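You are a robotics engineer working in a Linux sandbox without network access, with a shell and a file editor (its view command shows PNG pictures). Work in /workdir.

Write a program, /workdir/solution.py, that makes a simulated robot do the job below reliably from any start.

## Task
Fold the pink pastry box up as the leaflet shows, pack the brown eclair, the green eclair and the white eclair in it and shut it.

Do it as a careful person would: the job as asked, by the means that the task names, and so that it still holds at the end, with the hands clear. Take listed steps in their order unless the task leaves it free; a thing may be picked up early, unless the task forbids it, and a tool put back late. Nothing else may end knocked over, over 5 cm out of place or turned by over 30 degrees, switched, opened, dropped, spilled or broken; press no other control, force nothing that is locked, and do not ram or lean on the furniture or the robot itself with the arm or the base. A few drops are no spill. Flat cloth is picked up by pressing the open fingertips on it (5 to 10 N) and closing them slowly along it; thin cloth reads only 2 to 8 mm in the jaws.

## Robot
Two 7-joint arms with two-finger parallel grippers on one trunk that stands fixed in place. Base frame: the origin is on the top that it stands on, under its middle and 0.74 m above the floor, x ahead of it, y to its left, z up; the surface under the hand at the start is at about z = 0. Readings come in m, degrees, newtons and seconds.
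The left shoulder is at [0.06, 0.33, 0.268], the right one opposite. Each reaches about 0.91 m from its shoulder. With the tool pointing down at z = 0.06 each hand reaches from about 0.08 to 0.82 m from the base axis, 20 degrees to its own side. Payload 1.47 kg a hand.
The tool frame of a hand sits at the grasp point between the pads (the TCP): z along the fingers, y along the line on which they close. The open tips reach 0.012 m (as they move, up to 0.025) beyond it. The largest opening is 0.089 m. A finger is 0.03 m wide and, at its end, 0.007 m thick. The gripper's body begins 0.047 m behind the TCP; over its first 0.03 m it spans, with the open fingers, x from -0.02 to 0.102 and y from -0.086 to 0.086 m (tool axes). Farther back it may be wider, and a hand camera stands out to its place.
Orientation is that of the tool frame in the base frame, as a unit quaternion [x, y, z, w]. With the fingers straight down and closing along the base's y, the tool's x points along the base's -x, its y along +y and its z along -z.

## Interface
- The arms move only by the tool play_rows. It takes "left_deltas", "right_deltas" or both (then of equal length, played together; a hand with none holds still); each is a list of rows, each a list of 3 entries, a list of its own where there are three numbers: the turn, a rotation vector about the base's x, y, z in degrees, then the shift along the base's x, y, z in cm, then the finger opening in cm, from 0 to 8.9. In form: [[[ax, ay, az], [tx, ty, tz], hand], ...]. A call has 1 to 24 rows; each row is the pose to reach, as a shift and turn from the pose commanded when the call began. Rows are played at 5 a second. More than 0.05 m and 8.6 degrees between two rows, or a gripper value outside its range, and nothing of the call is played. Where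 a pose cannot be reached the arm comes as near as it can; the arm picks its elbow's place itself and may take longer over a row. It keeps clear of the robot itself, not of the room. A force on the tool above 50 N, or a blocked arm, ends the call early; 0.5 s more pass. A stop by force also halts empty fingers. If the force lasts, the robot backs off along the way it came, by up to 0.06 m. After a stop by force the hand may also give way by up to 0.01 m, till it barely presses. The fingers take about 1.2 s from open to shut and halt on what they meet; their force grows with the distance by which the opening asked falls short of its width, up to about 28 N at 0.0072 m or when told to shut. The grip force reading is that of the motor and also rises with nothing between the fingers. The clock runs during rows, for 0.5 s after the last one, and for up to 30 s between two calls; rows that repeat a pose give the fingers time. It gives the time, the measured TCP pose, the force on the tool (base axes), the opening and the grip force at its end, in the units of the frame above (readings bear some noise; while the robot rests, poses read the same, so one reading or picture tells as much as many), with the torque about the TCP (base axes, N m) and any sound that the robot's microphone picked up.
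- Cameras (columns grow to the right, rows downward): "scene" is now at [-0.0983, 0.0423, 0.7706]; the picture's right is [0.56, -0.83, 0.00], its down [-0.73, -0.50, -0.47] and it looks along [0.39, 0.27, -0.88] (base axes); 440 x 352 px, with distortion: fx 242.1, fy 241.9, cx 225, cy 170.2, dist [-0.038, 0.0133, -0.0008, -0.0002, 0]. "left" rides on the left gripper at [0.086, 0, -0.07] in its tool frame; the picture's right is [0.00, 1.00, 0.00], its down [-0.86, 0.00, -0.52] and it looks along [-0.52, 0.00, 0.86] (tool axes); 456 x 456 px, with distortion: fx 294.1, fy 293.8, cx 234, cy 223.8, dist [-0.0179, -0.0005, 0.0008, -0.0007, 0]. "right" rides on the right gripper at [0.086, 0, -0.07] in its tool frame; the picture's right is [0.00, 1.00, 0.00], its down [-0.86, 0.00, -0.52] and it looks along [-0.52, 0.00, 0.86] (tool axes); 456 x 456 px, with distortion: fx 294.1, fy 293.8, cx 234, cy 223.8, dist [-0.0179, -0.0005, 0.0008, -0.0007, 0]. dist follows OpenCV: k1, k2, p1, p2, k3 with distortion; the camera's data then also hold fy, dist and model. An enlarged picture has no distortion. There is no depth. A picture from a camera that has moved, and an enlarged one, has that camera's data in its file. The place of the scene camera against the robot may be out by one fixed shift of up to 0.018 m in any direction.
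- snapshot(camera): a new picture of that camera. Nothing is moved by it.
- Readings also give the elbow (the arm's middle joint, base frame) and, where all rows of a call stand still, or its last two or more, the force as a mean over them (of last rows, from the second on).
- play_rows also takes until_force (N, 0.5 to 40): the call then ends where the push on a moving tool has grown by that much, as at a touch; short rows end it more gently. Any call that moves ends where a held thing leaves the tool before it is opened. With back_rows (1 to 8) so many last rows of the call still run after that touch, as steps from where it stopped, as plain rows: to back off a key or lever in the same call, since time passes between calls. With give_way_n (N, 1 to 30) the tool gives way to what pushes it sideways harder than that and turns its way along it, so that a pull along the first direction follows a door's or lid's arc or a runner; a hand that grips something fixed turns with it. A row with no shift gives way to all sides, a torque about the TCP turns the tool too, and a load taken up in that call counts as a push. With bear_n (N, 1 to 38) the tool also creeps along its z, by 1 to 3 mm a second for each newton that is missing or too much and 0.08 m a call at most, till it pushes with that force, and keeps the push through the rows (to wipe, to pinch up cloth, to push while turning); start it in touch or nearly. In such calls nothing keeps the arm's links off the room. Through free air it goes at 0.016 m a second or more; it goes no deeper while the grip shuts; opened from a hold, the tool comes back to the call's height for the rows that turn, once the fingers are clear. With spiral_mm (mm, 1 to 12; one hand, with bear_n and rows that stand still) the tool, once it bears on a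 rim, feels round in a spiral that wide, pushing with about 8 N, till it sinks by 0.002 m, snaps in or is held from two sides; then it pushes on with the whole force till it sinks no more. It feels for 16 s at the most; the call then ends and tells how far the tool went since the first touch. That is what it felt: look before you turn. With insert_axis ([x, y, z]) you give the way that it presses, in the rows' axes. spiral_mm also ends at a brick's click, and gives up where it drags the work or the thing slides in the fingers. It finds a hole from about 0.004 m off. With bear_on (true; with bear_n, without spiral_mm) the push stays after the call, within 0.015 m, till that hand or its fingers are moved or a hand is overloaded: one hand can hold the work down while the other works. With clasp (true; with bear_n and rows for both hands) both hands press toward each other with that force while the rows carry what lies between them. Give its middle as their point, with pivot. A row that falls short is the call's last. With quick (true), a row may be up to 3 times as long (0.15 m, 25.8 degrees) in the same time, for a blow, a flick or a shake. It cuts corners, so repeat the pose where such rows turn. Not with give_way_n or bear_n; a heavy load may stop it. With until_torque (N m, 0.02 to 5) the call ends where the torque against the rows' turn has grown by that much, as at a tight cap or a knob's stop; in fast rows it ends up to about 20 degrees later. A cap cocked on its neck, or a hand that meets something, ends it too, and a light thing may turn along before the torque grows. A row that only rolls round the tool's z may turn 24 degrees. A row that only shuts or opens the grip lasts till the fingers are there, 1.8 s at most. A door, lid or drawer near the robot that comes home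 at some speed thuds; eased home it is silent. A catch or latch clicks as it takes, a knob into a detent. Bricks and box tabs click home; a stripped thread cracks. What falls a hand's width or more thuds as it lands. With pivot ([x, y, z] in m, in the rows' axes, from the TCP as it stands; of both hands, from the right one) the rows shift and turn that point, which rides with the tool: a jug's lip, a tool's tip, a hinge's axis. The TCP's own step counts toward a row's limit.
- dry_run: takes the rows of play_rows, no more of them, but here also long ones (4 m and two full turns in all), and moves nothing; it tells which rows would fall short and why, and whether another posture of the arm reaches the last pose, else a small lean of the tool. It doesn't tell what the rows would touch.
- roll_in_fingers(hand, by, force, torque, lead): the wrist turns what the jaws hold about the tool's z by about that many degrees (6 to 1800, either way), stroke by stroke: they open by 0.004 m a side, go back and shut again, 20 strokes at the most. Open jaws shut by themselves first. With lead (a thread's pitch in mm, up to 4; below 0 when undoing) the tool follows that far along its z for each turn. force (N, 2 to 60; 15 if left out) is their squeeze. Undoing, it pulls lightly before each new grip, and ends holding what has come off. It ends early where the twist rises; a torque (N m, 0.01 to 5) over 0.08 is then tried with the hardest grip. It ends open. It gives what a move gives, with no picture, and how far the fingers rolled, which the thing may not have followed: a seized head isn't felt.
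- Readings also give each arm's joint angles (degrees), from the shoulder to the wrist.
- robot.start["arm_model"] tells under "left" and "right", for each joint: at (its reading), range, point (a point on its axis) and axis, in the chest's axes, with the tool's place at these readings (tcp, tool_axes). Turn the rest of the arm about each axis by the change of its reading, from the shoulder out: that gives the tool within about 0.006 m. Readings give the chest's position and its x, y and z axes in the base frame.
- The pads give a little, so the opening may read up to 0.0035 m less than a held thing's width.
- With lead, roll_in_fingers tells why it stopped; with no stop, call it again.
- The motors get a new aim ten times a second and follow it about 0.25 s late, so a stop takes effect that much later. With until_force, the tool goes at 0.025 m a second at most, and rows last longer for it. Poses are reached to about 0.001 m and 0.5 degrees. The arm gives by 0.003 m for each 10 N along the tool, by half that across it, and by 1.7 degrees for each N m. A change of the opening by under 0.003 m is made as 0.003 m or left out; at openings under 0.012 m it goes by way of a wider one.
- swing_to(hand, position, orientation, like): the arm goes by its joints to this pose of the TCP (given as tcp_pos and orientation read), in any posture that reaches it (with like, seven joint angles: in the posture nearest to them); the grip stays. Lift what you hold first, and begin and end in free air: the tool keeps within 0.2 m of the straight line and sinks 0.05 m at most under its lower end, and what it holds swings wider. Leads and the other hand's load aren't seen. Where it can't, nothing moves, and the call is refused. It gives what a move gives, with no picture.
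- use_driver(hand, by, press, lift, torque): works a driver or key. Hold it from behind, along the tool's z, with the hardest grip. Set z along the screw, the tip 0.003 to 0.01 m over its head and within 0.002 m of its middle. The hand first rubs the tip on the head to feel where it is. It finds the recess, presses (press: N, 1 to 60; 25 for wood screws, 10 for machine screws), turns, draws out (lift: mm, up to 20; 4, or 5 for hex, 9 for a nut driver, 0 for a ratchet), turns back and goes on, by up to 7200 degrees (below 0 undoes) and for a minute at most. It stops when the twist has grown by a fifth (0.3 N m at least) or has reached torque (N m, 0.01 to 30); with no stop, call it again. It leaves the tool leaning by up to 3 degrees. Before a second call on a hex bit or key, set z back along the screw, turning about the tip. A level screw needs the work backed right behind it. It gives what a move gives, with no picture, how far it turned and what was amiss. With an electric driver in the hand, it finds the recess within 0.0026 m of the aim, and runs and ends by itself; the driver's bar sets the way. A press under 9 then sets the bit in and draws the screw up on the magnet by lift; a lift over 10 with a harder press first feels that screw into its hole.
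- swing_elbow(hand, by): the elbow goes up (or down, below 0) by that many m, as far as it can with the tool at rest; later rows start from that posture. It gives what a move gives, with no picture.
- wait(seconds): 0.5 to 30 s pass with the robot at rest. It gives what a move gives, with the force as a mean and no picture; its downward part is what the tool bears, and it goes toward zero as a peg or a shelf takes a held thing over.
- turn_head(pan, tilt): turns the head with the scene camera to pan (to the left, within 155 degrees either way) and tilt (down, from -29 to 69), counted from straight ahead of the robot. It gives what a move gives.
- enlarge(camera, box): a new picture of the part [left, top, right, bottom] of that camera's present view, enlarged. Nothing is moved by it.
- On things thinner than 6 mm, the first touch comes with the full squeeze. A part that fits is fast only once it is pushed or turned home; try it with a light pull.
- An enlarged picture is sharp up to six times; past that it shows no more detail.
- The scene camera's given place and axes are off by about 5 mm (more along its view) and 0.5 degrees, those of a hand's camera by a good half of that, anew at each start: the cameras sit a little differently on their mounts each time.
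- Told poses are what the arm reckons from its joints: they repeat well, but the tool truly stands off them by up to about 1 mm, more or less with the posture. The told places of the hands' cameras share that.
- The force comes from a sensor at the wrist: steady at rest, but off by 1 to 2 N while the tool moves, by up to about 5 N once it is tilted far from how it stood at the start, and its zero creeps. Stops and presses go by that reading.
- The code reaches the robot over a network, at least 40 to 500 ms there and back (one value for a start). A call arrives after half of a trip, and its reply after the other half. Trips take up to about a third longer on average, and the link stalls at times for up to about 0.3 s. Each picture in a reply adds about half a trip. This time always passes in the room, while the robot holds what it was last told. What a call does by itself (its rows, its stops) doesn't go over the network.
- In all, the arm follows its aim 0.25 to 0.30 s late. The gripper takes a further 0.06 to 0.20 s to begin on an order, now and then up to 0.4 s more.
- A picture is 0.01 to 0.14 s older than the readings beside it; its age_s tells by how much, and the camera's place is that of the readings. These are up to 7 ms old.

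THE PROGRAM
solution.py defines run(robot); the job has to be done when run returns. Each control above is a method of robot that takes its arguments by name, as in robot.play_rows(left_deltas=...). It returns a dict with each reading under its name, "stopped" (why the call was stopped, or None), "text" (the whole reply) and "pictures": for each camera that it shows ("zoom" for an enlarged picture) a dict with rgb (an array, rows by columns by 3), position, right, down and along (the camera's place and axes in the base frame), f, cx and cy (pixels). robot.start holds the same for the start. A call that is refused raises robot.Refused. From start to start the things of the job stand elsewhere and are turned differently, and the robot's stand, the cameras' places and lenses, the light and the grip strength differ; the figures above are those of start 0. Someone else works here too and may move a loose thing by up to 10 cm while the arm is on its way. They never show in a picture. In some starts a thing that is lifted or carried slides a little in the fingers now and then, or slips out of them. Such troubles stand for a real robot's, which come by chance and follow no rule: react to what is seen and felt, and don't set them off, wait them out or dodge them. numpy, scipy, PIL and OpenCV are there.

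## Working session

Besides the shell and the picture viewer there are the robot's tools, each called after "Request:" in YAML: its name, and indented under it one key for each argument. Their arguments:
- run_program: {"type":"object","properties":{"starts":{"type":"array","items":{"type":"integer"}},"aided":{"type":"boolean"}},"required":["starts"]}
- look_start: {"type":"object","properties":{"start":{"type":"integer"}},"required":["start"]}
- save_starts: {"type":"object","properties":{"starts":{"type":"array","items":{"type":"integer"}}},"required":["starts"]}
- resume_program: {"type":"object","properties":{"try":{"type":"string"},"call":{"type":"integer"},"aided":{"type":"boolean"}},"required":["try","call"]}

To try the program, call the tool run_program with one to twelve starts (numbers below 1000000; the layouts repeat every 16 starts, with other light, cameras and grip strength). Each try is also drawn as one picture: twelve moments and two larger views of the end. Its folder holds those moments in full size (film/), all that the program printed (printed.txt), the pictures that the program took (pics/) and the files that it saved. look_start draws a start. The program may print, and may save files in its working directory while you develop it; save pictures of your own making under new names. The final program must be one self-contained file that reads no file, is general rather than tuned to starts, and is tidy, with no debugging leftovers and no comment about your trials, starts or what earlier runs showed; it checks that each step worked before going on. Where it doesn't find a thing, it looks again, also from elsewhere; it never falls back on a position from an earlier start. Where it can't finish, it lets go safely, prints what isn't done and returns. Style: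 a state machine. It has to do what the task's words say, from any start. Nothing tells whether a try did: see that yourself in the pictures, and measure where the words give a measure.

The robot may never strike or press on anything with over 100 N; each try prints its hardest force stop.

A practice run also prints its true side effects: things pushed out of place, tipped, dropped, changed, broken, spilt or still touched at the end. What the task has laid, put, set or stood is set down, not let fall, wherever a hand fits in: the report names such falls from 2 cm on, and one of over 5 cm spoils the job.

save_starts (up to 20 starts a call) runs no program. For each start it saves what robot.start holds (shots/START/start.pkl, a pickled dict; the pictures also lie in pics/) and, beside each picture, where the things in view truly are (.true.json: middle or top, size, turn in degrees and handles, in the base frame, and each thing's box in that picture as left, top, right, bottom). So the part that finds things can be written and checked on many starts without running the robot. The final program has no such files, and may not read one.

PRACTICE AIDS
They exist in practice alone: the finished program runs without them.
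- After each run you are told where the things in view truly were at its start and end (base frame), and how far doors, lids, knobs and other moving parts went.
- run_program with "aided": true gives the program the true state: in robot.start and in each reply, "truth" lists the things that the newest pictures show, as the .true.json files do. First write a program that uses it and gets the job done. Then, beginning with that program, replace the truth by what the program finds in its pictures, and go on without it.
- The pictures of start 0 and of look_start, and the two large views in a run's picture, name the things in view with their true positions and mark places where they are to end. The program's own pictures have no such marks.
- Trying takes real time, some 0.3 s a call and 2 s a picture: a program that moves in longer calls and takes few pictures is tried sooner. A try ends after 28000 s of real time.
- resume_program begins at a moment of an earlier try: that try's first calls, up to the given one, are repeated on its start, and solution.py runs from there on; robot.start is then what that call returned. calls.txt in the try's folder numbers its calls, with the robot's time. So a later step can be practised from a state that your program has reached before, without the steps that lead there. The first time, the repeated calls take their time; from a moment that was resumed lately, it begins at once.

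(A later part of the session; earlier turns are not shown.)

```bash
cd /workdir; cat src/j_job.py
```

```text
# ---------------------------------------------------------------- the state machine

State = enum.Enum("State", "SURVEY FIND_TRAY CLEAR CALIBRATE PLAN SHIFT FOLD REVIEW PICK CARRY FIND_ECLAIR "
                           "RESTORE RECOVER RETIRE DONE")

WORK_PLACE = np.array([0.25, 0, 0])
COMFORT = 3.8      # a team that costs more has little room
PATIENCE = 7       # setbacks at one step


class Job:
    """One method for each state; each gives the next state."""

    RESUME = {State.SHIFT: State.PLAN, State.FOLD: State.PLAN,
              State.PICK: State.FIND_ECLAIR, State.CARRY: State.FIND_ECLAIR}
    GIVE_UP = {State.RESTORE: State.RETIRE, State.RETIRE: State.DONE}

    def __init__(self, robot):
        self.rig, self.world = Rig(robot), World()
        self.eyes = Eyes(self.rig, self.world)
        self.groups = folding_steps() + packing_steps() + [[Closing()]]
        self.onward = []            # the poses that the box has yet to be brought through
        self.leaflet_home = None    # set while the leaflet stands aside
        self.unchecked = {}         # the folds of a step that was begun
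        self.shifts = self.setbacks = 0

    def run(self):
        state = State.SURVEY
        while state is not State.DONE:
            try:
                state = getattr(self, state.name.lower())()
            except Trouble as trouble:
                state = self.after_trouble(state, trouble)
        undone = list(dict.fromkeys(step.title for group in self.groups for step in group))
        undone += ["putting the leaflet back"] * bool(self.leaflet_home)
        print("Not done: " + ", ".join(undone) if undone else "The box is folded, packed and shut.")

    def after_trouble(self, state, trouble):
        print(f"{state.name}: {trouble}")
        self.setbacks += 0.4 if isinstance(trouble, Refusal) else 1
        if state is not State.RECOVER:
            self.resume = self.RESUME.get(state, state)
        if self.setbacks > PATIENCE:
            self.resume, self.setbacks = self.GIVE_UP.get(self.resume, State.RESTORE), 0
        return self.resume if State.DONE is self.resume or State.RECOVER is state else State.RECOVER

    def survey(self):
        rig = self.rig
        for hand in HANDS:
            rig.swing(hand, np.append(rig.joints(hand)[0], resting(rig, hand)[0].joints[0, 1:]))
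        for hand in HANDS:
            now, rest = rig.joints(hand), resting(rig, hand)[0].joints[0]
            for joints in np.linspace(now, rest, int(abs(now[0]) / 45) + 2)[1:]:
                rig.swing(hand, joints)
        self.overview = self.eyes.survey()
        return State.FIND_TRAY

    def find_tray(self):
        """Looks where the overview shows an eclair, then at what it left hidden."""
        world = self.world
        cues = [place.origin for place in pastry_places(self.overview, world, 0.008)[:2]]
        hidden = table_poses(world, 0.04, [0])
        hidden = hidden[(world.table_margin(hidden) > 0.05) & ~np.any([view.sees(hidden) for view in self.overview], 0)]
        for _ in range(8):
            if world.eclairs:
                cues = [np.mean([place.origin for place in world.eclairs.values()], 0)]
            elif len(hidden) and not cues:
                cues = [hidden[(length(hidden[:, None] - hidden) < 0.13).sum(1).argmax()]]
            if cues:
                hidden = hidden[length(hidden - cues[0]) > 0.13]
                self.eyes.eclairs(self.eyes.hand_view(cues.pop(0), 0.28))
            if len(world.eclairs) == 3 and world.tray is not NOWHERE:
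                return State.CLEAR
        raise Trouble("the eclairs are not to be seen")

    def move_leaflet(self, goals):
        """Slides the leaflet to one of the first goals that a hand can take it to; tells whether there was one."""
        rig, world = self.rig, self.world
        plans = itertools.islice((plan for plan in leaflet_teams(rig, world, goals) if plan[1]), 12)
        _, team, goal = min(plans, key=lambda plan: max(plan[0], COMFORT), default=[None] * 3)
        if team:
            take_places(rig, world, team)
            if self.eyes.leaflet() > 0.02:
                raise Refusal("the leaflet has been moved")
            self.leaflet_home = self.leaflet_home or world.leaflet
            slide_leaflet(rig, world, team[0].hand, team[0].way, goal)
            self.eyes.leaflet()
        return bool(team)

    def clear(self):
        """Slides the leaflet aside if it stands where the hands will work."""
        world = self.world
        if world.leaflet_distance(WORK_PLACE) < 0.16:
            goals = table_poses(world, 0.025, [world.leaflet.yaw])
            room = length(placed(LEAFLET_RIM, goals) - WORK_PLACE).min(1)
            order = np.argsort(0.1 * length(goals - world.leaflet.pose) - np.minimum(room, 0.36))
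            self.move_leaflet(goals[order][room[order] > 0.12])
        return State.CALIBRATE

    def calibrate(self):
        self.eyes.calibrate()
        return State.PLAN

    def blocks_leaflet(self, box, angles):
        then = copy.copy(self.world)
        then.box, then.angles = box, angles
        return self.leaflet_home and all(leaflet_track(then, goal) is None for goal in around(self.leaflet_home)[:4])

    def rate(self, step, box, angles):
        """A step's cost and best team. Nothing is done at the table's edge, nor the box shut in the leaflet's way."""
        in_the_way = isinstance(step, Closing) and self.blocks_leaflet(box, {**angles, **step.result})
        if in_the_way or self.world.table_margin(box.origin) < 0.04:
            return np.inf, None
        return step.best(self.rig, self.world, box, angles)

    def plan(self):
        world = self.world
        self.groups = [group for group in self.groups if group]
        if not self.groups:
            return State.RESTORE
        plans = [(*self.rate(step, world.box, world.angles), step) for step in self.groups[0]]
        cost, self.team, self.step = min(plans, key=cost_of)
        if cost > COMFORT + 2.5 * self.shifts:
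            return State.SHIFT
        return {Packing: State.PICK, Reviewing: State.REVIEW}.get(type(self.step), State.FOLD)

    def worth(self, box):
        """How well a place serves the coming steps, up to the first that it does not; in front is better."""
        angles, total = dict(self.world.angles), 6 * min(box.origin[0] - 0.1, 0)
        for group in self.groups:
            costs = []
            for step in group:
                costs.append(self.rate(step, box, angles)[0])
                if costs[-1] < np.inf:
                    angles.update(step.result)
                    total += 1 / (1 + (costs[-1] / COMFORT) ** 2)
            if max(costs) > COMFORT:
                break
        return total

    def best_track(self, mover):
        """The poses that lead to the best of the places that serve the next step; none if the box is best left."""
        rig, world = self.rig, self.world
        found = [[world.box.pose]] * bool(self.team)
        for count, track in enumerate(box_tracks(rig, world, mover)):
            serves = any(self.rate(step, Place(*track[-1]), world.angles)[1] for step in self.groups[0])
            if serves and mover.team(rig, world, *track[-2:]):
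                found.append(track)
            if len(found) > 16 or (found and count > 700):
                break
        if not found or self.shifts > 2 * PATIENCE:
            raise Trouble("no place on the table serves for the next step")
        return max(found, key=lambda track: self.worth(Place(*track[-1])) - 0.1 * len(track))[1:]

    def shift(self):
        """Brings the box a leg nearer to a place where the hands have room for the next steps."""
        rig, world = self.rig, self.world
        self.shifts += 1
        mover = Carrying() if max(world.angles["left side"], world.angles["right side"]) > 48 else Dragging()
        poses, self.onward = self.onward, []
        if not (poses and mover.team(rig, world, world.box.pose, poses[0])):
            poses = self.best_track(mover)
        team = poses and mover.team(rig, world, world.box.pose, poses[0])
        if team:
            take_places(rig, world, team)
            self.eyes.confirm_box()
            mover.do(rig, world.box, team[0].hand, team[0].way)
            world.box = Place(*poses[0])
            self.eyes.box()
            self.onward = poses[1:]
        return State.PLAN

    def tick_off(self):
        done = self.step.is_done(self.world)
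        if done:
            self.groups[0].remove(self.step)
            self.shifts = self.setbacks = 0
            self.onward = []
            if self.step.locks:
                self.world.locked = self.step.result
                self.world.angles.update(self.step.result)
        return done

    def check_fold(self):
        """Looks at what a step has done to the box, and tells whether it has worked."""
        self.eyes.box(self.unchecked, self.step.witnesses)
        self.unchecked = {}
        return self.tick_off()

    def fold(self):
        rig, world, step = self.rig, self.world, self.step
        take_places(rig, world, self.team[:2])
        self.eyes.confirm_box()
        self.unchecked = step.result
        step.run(rig, world, self.team)
        if not self.check_fold():
            raise Trouble(step.title + " has not worked")
        return State.PLAN

    def review(self):
        """Puts the folds that have come undone back on the list."""
        angles = {step.name: self.world.angles[step.name] for step in self.step.steps}
        self.eyes.box(angles, angles)
        self.groups[0] = [step for step in self.step.steps if not step.is_done(self.world)]
        return State.PLAN

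    def pick(self):
        rig, world, packing = self.rig, self.world, self.step
        hand, expected = self.team[0].hand, world.eclairs[packing.colour]
        self.cues = [expected.origin]
        take_places(rig, world, self.team)
        self.eyes.confirm_box()
        if packing.colour not in self.eyes.eclairs(self.eyes.view(hand)):
            raise Trouble(f"the {packing.colour} eclair is not where it was")
        eclair = world.eclairs[packing.colour]
        if length(eclair.origin - expected.origin) > 0.012 or abs(wrap(eclair.yaw - expected.yaw, 180)) > 10:
            raise Refusal(f"the {packing.colour} eclair has been moved")
        self.way = packing.adjusted(world.box, self.team[0].way, eclair)
        self.cues += list(world.box.to_base(self.way.points[::-5]))
        packing.pick(rig, world.box, hand, self.way)
        return State.CARRY

    def carry(self):
        """Brings the eclair to the box, makes sure that the box is still there, and stows it."""
        rig, world, packing, hand, way = self.rig, self.world, self.step, self.team[0].hand, self.way
        packing.carry(rig, world.box, hand, way, slice(1, 2))
        packing.carry(rig, world.box, hand, way, slice(1, way.rise + 1))
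        self.eyes.confirm_box()
        packing.carry(rig, world.box, hand, way, slice(way.rise, -1))
        packing.stow(rig, world.box, hand, way)
        rig.shift(hand, 0.04 * Z, gap=0.089, rows=3)
        return State.FIND_ECLAIR

    def find_eclair(self):
        """Finds the eclair whose turn it is, and ticks it off if it lies in its slot."""
        colour, hand = self.step.colour, self.team[0].hand
        cues = [self.rig.pose(hand)[0], *self.cues, self.world.tray.origin, *(self.cues[0] + CORNERS * 0.08)]
        views = itertools.chain([self.eyes.view(hand)], (self.eyes.hand_view(cue, 0.26) for cue in cues))
        if not any(colour in self.eyes.eclairs(view) for view in views):
            raise Trouble(f"the {colour} eclair is not to be seen")
        self.tick_off()
        return State.PLAN

    def restore(self):
        """Puts the leaflet back where it stood."""
        if self.leaflet_home:
            self.rest_arms()
            self.eyes.leaflet()
            if not self.move_leaflet(around(self.leaflet_home)):
                raise Trouble("the leaflet's way back is blocked")
            if length(self.world.leaflet.origin - self.leaflet_home.origin) > 0.04:
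                raise Trouble("the leaflet is not back in its place")
            self.leaflet_home = None
        return State.RETIRE

    def recover(self):
        """Lets go of whatever is held, lifts the hands and looks again."""
        rig, world = self.rig, self.world
        for choice in world.team:
            world.shunned[choice.hand].append(choice.joints[0])
        if rig.carrying:
            self.step.put_back()
        for hand in HANDS:
            withdraw(rig, hand)
        if self.unchecked:
            self.check_fold()
        elif self.resume is not State.SURVEY and world.box is not NOWHERE:
            self.eyes.box()
        return self.resume

    def rest_arms(self):
        take_places(self.rig, self.world, [resting(self.rig, hand)[0] for hand in HANDS])

    def retire(self):
        self.rest_arms()
        return State.DONE


def run(robot):
    Job(robot).run()
```

```bash
cd /workdir; cat src/h_eyes.py src/e_see.py
```

```text
class Eyes:
    """Takes pictures and keeps the world up to date with them."""

    CAMERA = np.array([0.086, 0, -0.07])     # a hand's camera and the middle of its free view, in tool axes
    SIGHT = unit([-0.42, 0, 0.9])
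    NEARBY = grid(np.arange(-0.14, 0.15, 0.02), np.arange(-0.14, 0.15, 0.02), np.arange(-48, 49, 8))

    def __init__(self, rig, world):
        self.rig, self.world = rig, world
        self.offsets = np.zeros((len(CAMERAS), 9))
        self.known = np.diag(MOUNT_ERROR ** -2)

    def view(self, camera, box=None):
        robot = self.rig.robot
        reply = robot.enlarge(camera=camera, box=box) if box else robot.snapshot(camera=camera)
        picture = reply["pictures"]["zoom" if box else camera]
        hulls = [self.rig.spheres(hand) for hand in HANDS]
        return View(camera, picture, hulls, self.offsets[CAMERAS.index(camera)], self.world.leaflet)

    def head_view(self, pan):
        self.rig.call("turn_head", pan=pan, tilt=69)
        self.scene = self.view("scene")
        return self.scene

    def face(self, point):
        """Turns the head to a point unless that is well inside its view."""
        if np.abs(self.scene.project(point) - self.scene.centre).max() > 0.4 * self.scene.focal[0]:
            self.head_view(float(np.clip(bearing(point - POST[-1]), -150, 150)))

    def close_view(self, points):
        """The part of the head's view that holds the points, enlarged."""
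        pixels = self.scene.project(points)
        corners = np.clip([pixels.min(0) - 18, pixels.max(0) + 18], 0, self.scene.pink.shape[::-1])
        return self.view("scene", corners.astype(int).ravel().tolist() if np.ptp(corners, axis=0).min() > 30 else None)

    def hand_view(self, target, distance, hands=HANDS, yaws=None):
        """Brings a hand's camera over a point, each time from another side; None if no hand can look there."""
        ways, yaws = [], RANDOM.uniform(0, 360, 6) if yaws is None else yaws
        for yaw, lean, more in itertools.product(yaws, (20, 0), (0, 0.06)):
            tool = pointing_down(yaw, lean, yaw + 180)
            point = -tool @ (self.CAMERA + self.SIGHT * (distance + more))
            ways.append(Way([point], tool, 0.089, more * 8 - lean / 40))
        team = lone_team(self.rig, self.world, Place(*target[:2], 0), {}, ways, hands)[1]
        if team:
            with contextlib.suppress(Refusal):
                take_places(self.rig, self.world, team)
                return self.view(team[0].hand)
        return None

    def survey(self):
        """Finds the table, the leaflet and the blank; gives the views."""
        world = self.world
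        views = [self.head_view(pan) for pan in (-130, -65, 65, 130, 0)]
        world.table, clearness = find_table(views)
        views += [self.view(hand) for hand in HANDS]
        world.leaflet, likeness = find_leaflet(views, table_poses(world, 0.02, range(0, 360, 8)))
        if abs(wrap(world.leaflet.yaw - world.table.yaw)) > 90:
            world.table = world.table.moved(0, 0, 180)
        first = find_box(views, world, table_poses(world, 0.025, range(0, 360, 8)))[0]
        turned = find_box(views, world, table_poses(world, 0.025, first.yaw + np.arange(60, 300, 8)))[0]
        world.box = max(first, turned, key=lambda place: self.fit_blank(views, place))
        if clearness < 1 or likeness < 0.1 or self.fit_blank(views, world.box) < 0.6:
            raise Trouble("the table, the leaflet or the blank is not to be seen")
        return views

    def fit_blank(self, views, place):
        """Fits the flat blank, and the cameras' offsets with it; tells how well its outline agrees."""
        self.offsets[:] = 0
        fit = Fit(views, np.append(place.pose, np.zeros(len(PANELS))), np.append((0.02, 0.02, 5), [0.01] * len(PANELS)),
                  self.offsets, np.diag(MOUNT_ERROR ** -2), (0.02, 0.012, 0.008, 0.005, 0.003, 0.003))
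        self.known = np.linalg.inv(fit.errors[len(fit.state):, len(fit.state):])
        self.calibration = self.offsets.copy()
        self.world.box = Place(*fit.state[:3])
        return fit.agreement

    def calibrate(self):
        """Looks at the blank from two sides with each hand, which shows how the cameras sit."""
        world, views = self.world, []
        middle = world.box.to_base(0.03 * Y)
        for hand in HANDS:
            views.append(self.hand_view(middle, 0.36, [hand], range(0, 360, 30)))
            yaw = bearing(self.rig.pose(hand)[1][:, 0])
            views.append(self.hand_view(middle, 0.25, [hand], yaw + np.arange(100, 261, 20)))
            views.append(self.close_view(world.box.to_base(card_points({}))))
        if self.fit_blank([view for view in views if view], world.box) < 0.7:
            raise Trouble("the views of the blank do not agree")

    def leaflet(self):
        """Finds the leaflet anew; tells how far it is from where it was thought to be."""
        world, old = self.world, self.world.leaflet
        self.face(old.origin)
        views, box = [self.close_view(old.to_base(CORNERS * 0.28 + 0.1 * Z))], Shape(world.box_state())
        near, far = (find_leaflet(views, old.pose + shifts, box) for shifts in (np.zeros((1, 3)), self.NEARBY))
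        place, likeness = far if far[1] > max(1.25 * near[1], 0.13) else near
        if likeness < 0.06:
            raise Trouble("the leaflet is not where it should be")
        world.leaflet = place
        return length(place.origin - old.origin)

    def fit(self, views, state, spread):
        fits = []
        for reaches in ((0.012, 0.008, 0.005, 0.003, 0.003), (0.004, 0.003, 0.003)):
            self.offsets[:] = self.calibration
            fits.append(Fit(views, state, np.append((0.01, 0.01, 3), spread), self.offsets, self.known, reaches))
        return max(fits, key=lambda fit: fit.score)

    def measure(self, views, guesses, unsure):
        """The best fit: searches the table around if need be, and tries all angles for doubtful panels."""
        world = self.world
        loose = [name for name in PANELS if set(lineage(name)) & set(unsure)]
        raised = [name for name, (axes, _) in panel_frames(world.angles).items() if axes[2, 2] < 0.998]
        spread = [12 if name in unsure else 0.7 if name in world.locked else 3 if name in loose + raised else 0.01
                  for name in PANELS]
        best = max((self.fit(views, state, spread) for state in guesses), key=lambda fit: fit.score)
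        if best.agreement < 0.7 or not best.is_plausible():
            for folds in np.array(guesses)[:, 3:]:
                place = find_box(views, world, world.box.pose + self.NEARBY, folds)[0]
                best = max(best, self.fit(views, np.append(place.pose, folds), spread),
                           key=lambda fit: fit.found.sum() * fit.agreement - fit.stray)
        for name in loose * 2:
            family, i = np.array([name in lineage(other) for other in PANELS]), 3 + list(PANELS).index(name)
            if best.found[family].sum() < 0.7 * best.expected[family].sum() + (6 if name in unsure else -4):
                trials, cuts = np.tile(best.state, (41, 1)), family[RIM_PANEL] & RIM_IS_CUT
                least = min(state[i] for state in guesses) - 40 if "ear" in name else 0
                trials[1:, i] = np.linspace(max(least, -24), 132, 40)
                found, expected = np.stack([edge_counts(views, trial, 0.004, cuts) for trial in trials], 1)
                k = edge_score(found, expected).argmax()
                if found[k].sum() > found[0].sum() + (3 if name in unsure else 8):
                    best = max(best, self.fit(views, trials[k], spread), key=lambda fit: fit.score)
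        self.offsets[:] = self.calibration
        return best

    def box_views(self):
        world = self.world
        self.face(world.box.origin)
        return [self.view(hand) for hand in HANDS] + [self.close_view(world.box.to_base(card_points(world.angles)))]

    def box(self, expected=(), wanted=()):
        """Measures the box's place and folds anew. `expected` holds the angles that a step should have changed.

        A hand looks from other sides till the place and the angles of the `wanted` panels are certain.
        """
        world, guesses = self.world, [self.world.box_state()]
        if expected:
            world.angles.update(expected)
            guesses.insert(0, world.box_state())
        views = self.box_views()
        for distance in (0.24, 0.34, 0.28, None):
            fit = self.measure(views, guesses, expected)
            if fit.is_plausible():
                world.box = Place(*fit.state[:3])
                if fit.is_certain(wanted) or not distance:
                    world.angles.update(zip(PANELS, fit.state[3:]))
                    return
            view = distance and self.hand_view(world.box.to_base(0.05 * Y), distance)
            if view:
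                views = views * int(fit.is_plausible()) + [view, self.close_view(world.box.to_base(CORNERS * 0.25))]
        world.angles.update(zip(PANELS, guesses[-1][3:]))
        raise Trouble("the box is not to be made out")

    def confirm_box(self):
        """A last look before the hands go down; as they may hide much, it counts only if it is clear."""
        world, floor = self.world, PANELS["floor"].outline
        fit = self.measure(self.box_views(), [world.box_state()], ())
        off = length(Place(*fit.state[:3]).to_base(floor) - world.box.to_base(floor)).max()
        if fit.is_plausible() and (fit.is_certain() or off > 0.008):
            world.box = Place(*fit.state[:3])
        if fit.expected.sum() > 30 and (off > 0.008 or fit.agreement < 0.5):
            raise Refusal("the box is not where it was")

    def eclairs(self, view):
        """Notes the eclairs in a view, and their tray; gives their colours."""
        world = self.world
        places, frames = pastry_places([view], world, 0.004) if view else [], panel_frames(world.angles)
        found = {icing_colour(view, place): place for place in reversed(places)
                 if card_gap(frames, world.box.to_local(place.to_base(ICING[1])), 0.008) > 0}
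        found.pop(None, None)
        world.eclairs.update(found)
        unpacked = [place.origin for place in found.values() if length(place.origin - world.box.origin) > 0.07]
        if unpacked:
            tray, clearness = find_tray(view, world, unpacked[0])
            world.tray = tray if clearness > 0.11 else world.tray
        return list(found)


# ---------------------------------------------------------------- seeing

ECLAIR = np.array([0.017, 0.048, 0.013])      # half sizes
ICING = grid((-0.004, 0, 0.004), np.linspace(-0.03, 0.03, 60), [0.028]).reshape(3, -1, 3)
PINK = 0.3


class View:
    """A picture, its camera, and how far away the robot's own parts are in it."""

    def __init__(self, camera, picture, hulls, offset, leaflet):
        self.camera, self.offset, self.leaflet = camera, offset, leaflet
        self.position = np.array(picture["position"])
        self.axes = np.array([picture["right"], picture["down"], picture["along"]]).T
        self.focal = np.array([picture["f"], picture.get("fy", picture["f"])])
        self.centre = np.array([picture["cx"], picture["cy"]])
        self.lens = picture.get("dist", [0] * 5)
        self.light = np.log(cv2.GaussianBlur(np.asarray(picture["rgb"], np.float32), (0, 0), 0.7) + 3)
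        red, green, blue = np.moveaxis(self.light, -1, 0)
        self.pink = np.minimum(red + blue - 2 * green, 1.5 * (red - green))
        self.pixels = np.moveaxis(np.indices(red.shape)[::-1], 0, -1)
        rays = self.rays(self.pixels[1::4, 1::4] + 0.5)
        centres, radius = self.own_parts(hulls)
        centres = centres - self.position
        outside = length(centres) > radius + 0.012
        along = rays @ centres[outside].T
        hit = (along > 0) & (length(centres[outside]) ** 2 - along ** 2 < radius[outside] ** 2)
        self.robot_depth = cv2.resize(np.where(hit, along, 9).min(-1).astype(np.float32), red.shape[::-1],
                                      interpolation=cv2.INTER_NEAREST)

    @staticmethod
    def own_parts(hulls):
        """Spheres round the post, the arms, the fingers' links and the arms' feet."""
        parts = [(POST[:-4], POST_RADIUS[:-4] - 0.004)]
        for hull in hulls:
            parts += [(hull, RADIUS + np.where(LINK < 7, 0.008, 0.005)), ((hull[-6:-4] + hull[-4:-2]) / 2, [0.025] * 2),
                      (hull[0] * [1, 1, 0] - np.outer((0, 0.07), X), [0.07, 0.045])]
        return (np.concatenate(part) for part in zip(*parts))

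    def mount(self, offset=None):
        """The camera's true place and axes: shifts in the base's and in its own axes, and a turn."""
        offset = self.offset if offset is None else offset
        position = self.position + offset[:3] + self.axes @ offset[3:6]
        return position, self.axes @ Rotation.from_rotvec(offset[6:]).as_matrix()

    def bent(self, flat):
        k1, k2, p1, p2, k3 = self.lens
        r2 = np.minimum(length(flat)[..., None] ** 2, 3)
        return flat * (1 + r2 * (k1 + r2 * (k2 + r2 * k3)) + 2 * (flat @ [p2, p1])[..., None]) + r2 * [p2, p1]

    def project(self, points, offset=None):
        position, axes = self.mount(offset)
        seen = (points - position) @ axes
        flat = np.where(seen[..., 2:] > 0.02, seen[..., :2] / np.maximum(seen[..., 2:], 0.02), 9)
        return self.bent(flat) * self.focal + self.centre

    def rays(self, pixels):
        flat = goal = (pixels - self.centre) / self.focal
        for _ in range(3):
            flat = flat + goal - self.bent(flat)
        return unit(np.concatenate([flat, np.ones_like(flat[..., :1])], -1)) @ self.mount()[1].T

    def on_level(self, pixels, height):
        position, rays = self.mount()[0], self.rays(pixels)
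        return position + rays * (height - position[2]) / np.minimum(rays[..., 2:], -1e-3)

    def sees(self, points):
        return sample(self.robot_depth, self.project(points), cv2.INTER_NEAREST) > length(points - self.position)

    def uncovered(self, leaflet=None, box=None, step=1):
        """The pixels that show neither the robot nor the things given."""
        mask, rays = self.robot_depth[::step, ::step] > 8, self.rays(self.pixels[::step, ::step])
        if box:
            mask &= ~ndimage.binary_dilation(box.depth(self.mount()[0], rays) < 8, iterations=4)
        if leaflet:
            axes, foot = leaflet.axes @ turn(X, LEAFLET_SLOPE), leaflet.to_base(-LEAFLET * Y)
            eye, rays = (self.mount()[0] - foot) @ axes, rays @ axes
            far = -eye[2] / rays[..., 2]
            x, y, _ = np.moveaxis(eye + rays * far[..., None], -1, 0)
            mask &= ~((far > 0) & (np.abs(x) < LEAFLET[0] + 0.01) & (y > 0) & (y < LEAFLET_FACE + 0.01))
        return mask

    def stray_card(self, box, step=6):
        """How much that is pink shows round a shape of the box but not on it, in square cm."""
        eye, rays = self.mount()[0], self.rays(self.pixels[::step, ::step])
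< truncated lines 273-302 >
...  """The best place among the poses and between them, and its score."""
        around = grid(*[(-1, 0, 1)] * 3) * step
        for keep in (60, 30, 15, 8, 4):
            around = around / 2
            poses = poses[np.argsort(-self.scores(evidence, poses))[:keep]]
            poses = np.unique((poses[:, None] + around).reshape(-1, 3).round(6), axis=0)
        scores = self.scores(evidence, poses)
        return Place(*poses[scores.argmax()]), scores.max()


def on_face(spots):
    """Points of the leaflet from their places on its face, in mm from the middle of its foot."""
    return np.array(spots) / 1000 @ turn(X, LEAFLET_SLOPE).T[:2] - LEAFLET * Y


def find_table(views):
    """The rectangle of the table's size that has the clearest edges in the table's plane."""
    cell, size = 0.005, 461
    ticks = (np.arange(size) - size // 2) * cell
    plane = grid(ticks, ticks, [0]).reshape(size, size, 3)
    slope, count = 0, 1e-3
    for view in views:
        known = ndimage.binary_erosion(view.sees(plane), iterations=3)[..., None, None]
        flat = cv2.medianBlur(sample(view.light, view.project(plane)), 5)
        slope, count = slope + np.stack(np.gradient(flat, axis=(0, 1)), -1) * known, count + known
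    slope = np.float32(slope / count)
    a, b = (TABLE[:2] / cell).round().astype(int)
    best = (0, None)
    for yaw in np.arange(0, 180, 0.75):
        axes = turn(Z, yaw)
        pixels = (plane @ axes.T)[..., 1::-1] / cell + size // 2
        u, v = (sample(np.tanh(length(slope @ np.float32(axes[:2, i])) / 0.05), pixels) for i in (0, 1))
        ends, sides = ndimage.uniform_filter1d(u - v, 2 * b, 1), ndimage.uniform_filter1d(v - u, 2 * a, 0)
        score = ends[2 * a:, b:-b] + ends[:-2 * a, b:-b] + sides[a:-a, 2 * b:] + sides[a:-a, :-2 * b]
        if score.max() > best[0]:
            i, j = np.unravel_index(score.argmax(), score.shape)
            best = (score.max(), Place(*(axes @ plane[i + a, j + b])[:2], yaw))
    return best[::-1]


def table_poses(world, spacing, yaws):
    spots = world.table.to_base(grid(*(np.arange(-half, half, spacing) for half in TABLE[:2]), [0]))
    return (spots[:, None] + np.outer(yaws, Z)).reshape(-1, 3)


def find_leaflet(views, poses, box=None):
    """Goes by its ten pink drawings."""
    drawings = np.vstack([grid((-152, -51, 51, 152), (141, 222)), [(-99, 48), (102, 48)]])
    inside = drawings[:, None] + [(0, 0), (-20, -5), (20, 5), (0, 15), (0, -15)]
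    square = drawings[-1] + grid((-32, 0, 32), (-29, 0, 29))
    blank = [grid((-200, -102, 0, 102, 200), (110, 182, 260)), grid((-152, -51, 51, 152), (95, 182, 268)),
             grid((-185, -160, -38, 10, 55, 149, 185), (20, 48, 76))]
    evidence = [(view, np.clip(view.pink - np.median(view.pink), 0, 0.35) * view.uncovered(box=box)) for view in views]
    template = Template(on_face(np.vstack([*inside, square])), on_face(np.vstack(blank)))
    return template.find(evidence, poses, (0.02, 0.02, 8))


def find_box(views, world, poses, folds=()):
    """Lays the box, with its panels folded that far, over what is pink."""
    frames = panel_frames(dict(zip(PANELS, folds)))

    def template(spacing, strictness):
        inside, outside = (np.vstack([(points + d * normals) @ axes.T + shift for name, (axes, shift) in frames.items()
                                      for points, normals in [rim_points(PANELS[name].outline, spacing)]
                                      for d in offsets])
                           for offsets in ((-0.004,), (0.006, 0.018)))
        columns = outside[:, None] * [1, 1, 0] + np.outer(np.arange(0, 0.2, 0.004), Z)
        return Template(inside, outside[card_gap(frames, columns, 0) > 0.003], strictness)

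    evidence = [(view, np.clip((view.pink - PINK) * 10, -1, 1) * view.uncovered(world.leaflet)) for view in views]
    poses = poses[np.argsort(-template(0.15, 1).scores(evidence, poses))[:600]]
    return template(0.015, 5).find(evidence, poses, (0.025, 0.025, 8))


def pastry_places(views, world, cell):
    """Places that may hold an eclair, the likeliest first: pastry is yellower than what is around it."""
    ends = [heading(a) * ECLAIR[0] + Y * np.sign(180 - a) * (ECLAIR[1] - ECLAIR[0]) for a in range(15, 360, 30)]
    rim, outward = rim_points(np.array(ends) + 0.015 * Z, 0.009)
    bare = grid((-0.006, 0, 0.006), (-0.045, -0.042, 0.042, 0.045), [0.02])
    beside = np.vstack([rim + d * outward for d in (0.003, 0.007)])
    template = Template(np.vstack([bare, rim - 0.001 * outward]), beside)
    evidence, spots = [], [np.empty((0, 3))]
    for view in views:
        shown = view.uncovered(world.leaflet) & (world.table_margin(view.on_level(view.pixels, 0)) > 0.015)
        yellow, span = view.light @ np.float32([0.3, 0.7, -1]), int(0.045 * view.focal[0] / view.position[2])
        baked = np.clip(yellow - ndimage.grey_opening(ndimage.gaussian_filter(yellow, 2), span) - 0.1, 0, 0.6) * shown
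        evidence.append((view, baked))
        spots.append(view.on_level(view.pixels[baked > 0.3], 0.015))
    cells = np.unique((np.vstack(spots) / cell).round(), axis=0)
    nearby = np.arange(-round(0.048 / cell), round(0.048 / cell) + 1)
    cells = np.unique((cells[:, None] + grid(nearby, nearby, [0])).reshape(-1, 3), axis=0)
    poses = (cells[:, None] * [cell, cell, 0] + np.outer(range(0, 180, 9), Z)).reshape(-1, 3)
    places = []
    while len(poses) and len(places) < 5:
        place, score = template.find(evidence, poses, (cell, cell, 9))
        if score < 0.05:
            break
        places.append(place)
        spines = place.to_local(placed(np.outer((-0.033, 0, 0.033), Y), poses))
        poses = poses[block_distance(spines, -0.033 * Y, 0.033 * Y).min(1) > 0.027]
    return places


def icing_colour(view, place):
    """None if no eclair shows there. The piped zigzag is light on the brown one and dark on the white one."""
    light = sample(view.light, view.project(place.to_base(ICING)))
    piping = light[..., 2] - ndimage.median_filter(light[..., 2], (1, 13))
    green = light @ (-1, 2, -1)
    if view.sees(place.to_base(ICING * (4, 1.6, 0.7))).mean() < 0.88:
        return None
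    if np.percentile(green, 40) > 0.35:
        return "green"
    if np.percentile(ndimage.maximum_filter1d(np.abs(piping), 13), 25) < 0.13:
        return None
    if piping.mean() > 0:
        return "brown"
    return "white" if np.ptp(ndimage.median_filter(green, (3, 13))) < 0.33 else None


def find_tray(view, world, point):
    """The tray near a point, by the thin lines of its rim, and how clear they are."""
    grey = view.light.mean(-1)
    lines = np.minimum(ndimage.morphological_gradient(grey, 5), 0.35)
    lines *= view.uncovered(world.leaflet, Shape(world.box_state()))
    rim, outward = rim_points(CORNERS * (TRAY - 0.005) + 0.008 * Z, 0.01)
    template = Template(rim, np.vstack([rim + d * outward for d in (-0.007, 0.007)]))
    shifts = np.arange(-0.1, 0.101, 0.006)
    return template.find([(view, lines)], point + grid(shifts, shifts, range(0, 180, 5)), (0.006, 0.006, 5))


CAMERAS = ("scene", *HANDS)
MOUNT_ERROR = np.repeat([(0.01, 0.005, 0.008), (0.0003, 0.003, 0.005), (0.0003, 0.003, 0.005)], 3)
RIMS = [rim_points(panel.outline, 0.007) for panel in PANELS.values()]
RIM_POINT, RIM_NORMAL = (np.vstack(part) for part in zip(*RIMS))
RIM_PANEL = np.repeat(np.arange(len(RIMS)), [len(points) for points, _ in RIMS])
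RIM_IS_CUT = card_gap(panel_frames({}), (RIM_POINT + 0.001 * RIM_NORMAL)[:, None], 0) > 0
RIM_IS_CUT |= np.abs(RIM_NORMAL).max(1) < 0.9999


class Shape:
    """The box in the base frame for a state: x, y, yaw and the angle of each panel."""

    def __init__(self, state):
        box = Place(*state[:3])
        axes, shifts = zip(*panel_frames(dict(zip(PANELS, state[3:]))).values())
        self.axes, self.shifts = box.axes @ np.array(axes), box.to_base(shifts)

    def at(self, panels, points):
        return apply(self.axes[panels], points) + self.shifts[panels]

    def depth(self, eye, rays):
        """How far each ray goes till it meets card."""
        nearest = np.full(rays.shape[:-1], 9.0)
        for panel, axes, shift in zip(PANELS.values(), self.axes, self.shifts):
            start, way = (eye - shift) @ axes, rays @ axes
            far = (CARD / 2 - start[2]) / way[..., 2]
            hits = start[:2] + way[..., :2] * far[..., None]
            inside = (hits @ panel.sides[:, :2].T + panel.sides[:, 2]).max(-1) < 0.0005
            nearest = np.where(inside & (far > 0), np.minimum(nearest, far), nearest)
        return nearest


class Edges:
    """Where a picture shows the edges that a shape should have, within `reach` m of them.

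    Against the table an edge is the end of the pink; against card it is the bare strip of the cut.
    """

    def __init__(self, view, shape, reach, chosen=slice(None)):
        self.view, eye = view, view.mount()[0]
        panels, points = RIM_PANEL[chosen], RIM_POINT[chosen]
        sight = unit(shape.at(panels, points) - eye)
        outward, up = apply(shape.axes[panels], RIM_NORMAL[chosen]), shape.axes[panels, :, 2]
        along = np.cross(up, outward)
        across = unit(np.cross(along, sight))
        across *= np.where((across * outward).sum(1) > 0, 1, -1)[:, None]
        beside = np.array([shape.at(panels, points) + across * d for d in (0.003, 0.003 + reach / 2, 0.004 + reach)])
        over_card = shape.depth(eye, unit(beside - eye)) < 8
        free = ~over_card.any(0)
        facing = -(sight * outward).sum(1) * RIM_IS_CUT[chosen]
        points = points + np.outer(np.sign((across * up).sum(1)) * np.where(facing > 0, -0.5, 1) * free, Z) * CARD / 2
        corner = shape.at(panels, points)
        far = length(corner - eye)
        strip = (over_card[0] & (facing * CARD > far / view.focal[0])
                 & (shape.depth(eye, unit(corner + 0.001 * outward - eye)) > far - 0.003))
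        shown = (free | strip) & view.sees(beside).all(0) & view.sees(corner - reach * across)
        shown[shown] = self.foremost(*(a[shown] for a in (far, sight, across)))
        shown &= strip | (np.abs((sight * up).sum(1)) > 0.15)
        self.expected = panels[shown]
        points, corner, across, along, free, far = (a[shown] for a in (points, corner, across, along, free, far))
        pixel = far / view.focal[0]
        found, shift = self.search(corner, across, along, free, pixel, reach) if shown.any() else (free, far)
        self.panels, self.points, self.pixel = self.expected[found], points[found], pixel[found]
        self.goal = view.project(corner + across * shift[:, None])[found]
        self.normal = unit((view.project(corner + along * 0.001) - view.project(corner))[found, ::-1] * [1, -1])

    @staticmethod
    def foremost(far, sight, across):
        """Of edges that cover each other in the picture only the nearest counts."""
        apart = (sight - sight[:, None]) * far[:, None]
        covers = (length(apart) < 0.005) & (np.abs((apart * across[:, None]).sum(-1)) < CARD)
        return ~(covers & (far < far[:, None] - 0.012)).any(1)

    def search(self, corner, across, along, free, pixel, reach):
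        spacing = np.maximum(pixel / 2, 0.0005)
        half = int(reach / spacing.min()) + 6
        shifts = np.outer(spacing, np.arange(-half, half + 1))
        line = corner[:, None] + across[:, None] * shifts[..., None]
        pink = np.mean([sample(self.view.pink, self.view.project(line + along[:, None] * d))
                        for d in (-0.002, 0, 0.002)], 0)
        inner, outer, shifts = pink[:, :-10], pink[:, 10:], shifts[:, 5:-5]
        end = (pink[:, 3:-7] - pink[:, 7:-3]) * ((outer < PINK) & (inner - outer > 0.2))
        dip = np.minimum(inner, outer) - (pink[:, 4:-6] + pink[:, 6:-4]) / 2
        sign = np.maximum(np.where(free[:, None], end, dip), 0) * ((inner > PINK) & (np.abs(shifts) < reach))
        best = (sign / (1 + (shifts / reach) ** 2)).argmax(1)
        weight = sign ** 2 * (np.abs(np.arange(sign.shape[1]) - best[:, None]) < 4)
        return sign.max(1) > 0.08, (weight * shifts).sum(1) / (weight.sum(1) + 1e-9)

    def misses(self, shape, offset):
        """In m at the card."""
        seen = self.view.project(shape.at(self.panels, self.points), offset)
        return ((seen - self.goal) * self.normal).sum(1) * self.pixel


def edge_counts(views, state, reach=0.0025, chosen=slice(None)):
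    """For each panel, at how many points its edges are found, and at how many they should be."""
    shape = Shape(state)
    edges = [Edges(view, shape, reach, chosen) for view in views]
    return np.sum([[np.bincount(a, minlength=len(PANELS)) for a in (e.panels, e.expected)] for e in edges], 0)


def edge_score(found, expected):
    return found.sum(-1) - 0.35 * expected.sum(-1)


class Fit:
    """Adjusts a state of the box, and the cameras' offsets in place, to the pictures.

    `spread` tells how far the state may be out; `known` is the information on the offsets.
    """

    def __init__(self, views, state, spread, offsets, known, reaches):
        size = len(state)
        values = start = np.concatenate([state, offsets.ravel()])
        prior = np.diag(np.concatenate([spread ** -2.0, np.zeros(offsets.size)]))
        prior[size:, size:] = known
        nudges = np.concatenate([spread, MOUNT_ERROR]) * 1e-3

        def misses(at, shape):
            mounts = dict(zip(CAMERAS, at[size:].reshape(3, -1)))
            return np.concatenate([e.misses(shape, mounts[e.view.camera]) for e in edges])

        for reach in reaches:
            shape = Shape(values[:size])
            edges = [Edges(view, shape, reach) for view in views]
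            miss, noise = misses(values, shape), np.concatenate([0.0015 + e.pixel for e in edges])
            jac = np.array([misses(at, shape if i >= size else Shape(at[:size])) - miss
                            for i, at in enumerate(values + np.diag(nudges))]).T / nudges
            change = 0 * values
            for _ in range(4):
                weight = 1 / (1 + ((miss + jac @ change) / (reach / 4)) ** 2) / noise ** 2
                information = prior + jac.T * weight @ jac
                change = -np.linalg.solve(information, jac.T @ (weight * miss) + prior @ (values - start))
            values = values + change
            offsets[:] = values[size:].reshape(offsets.shape)
        self.state, self.errors = values[:size], np.linalg.inv(information)
        self.found, self.expected = edge_counts(views, self.state)
        self.agreement = self.found.sum() / max(self.expected.sum(), 1)
        self.stray = sum(view.stray_card(Shape(self.state)) for view in views)
        self.score = edge_score(self.found, self.expected) - self.stray

    def is_plausible(self):
        return self.agreement > 0.6 and self.found.sum() > 30 + 3 * self.stray

    def is_certain(self, panels=()):
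        limits = [0.0012, 0.0012, 0.5] + [4 if name in panels else np.inf for name in PANELS]
        return (np.sqrt(np.diag(self.errors))[:len(limits)] < limits).all()
```

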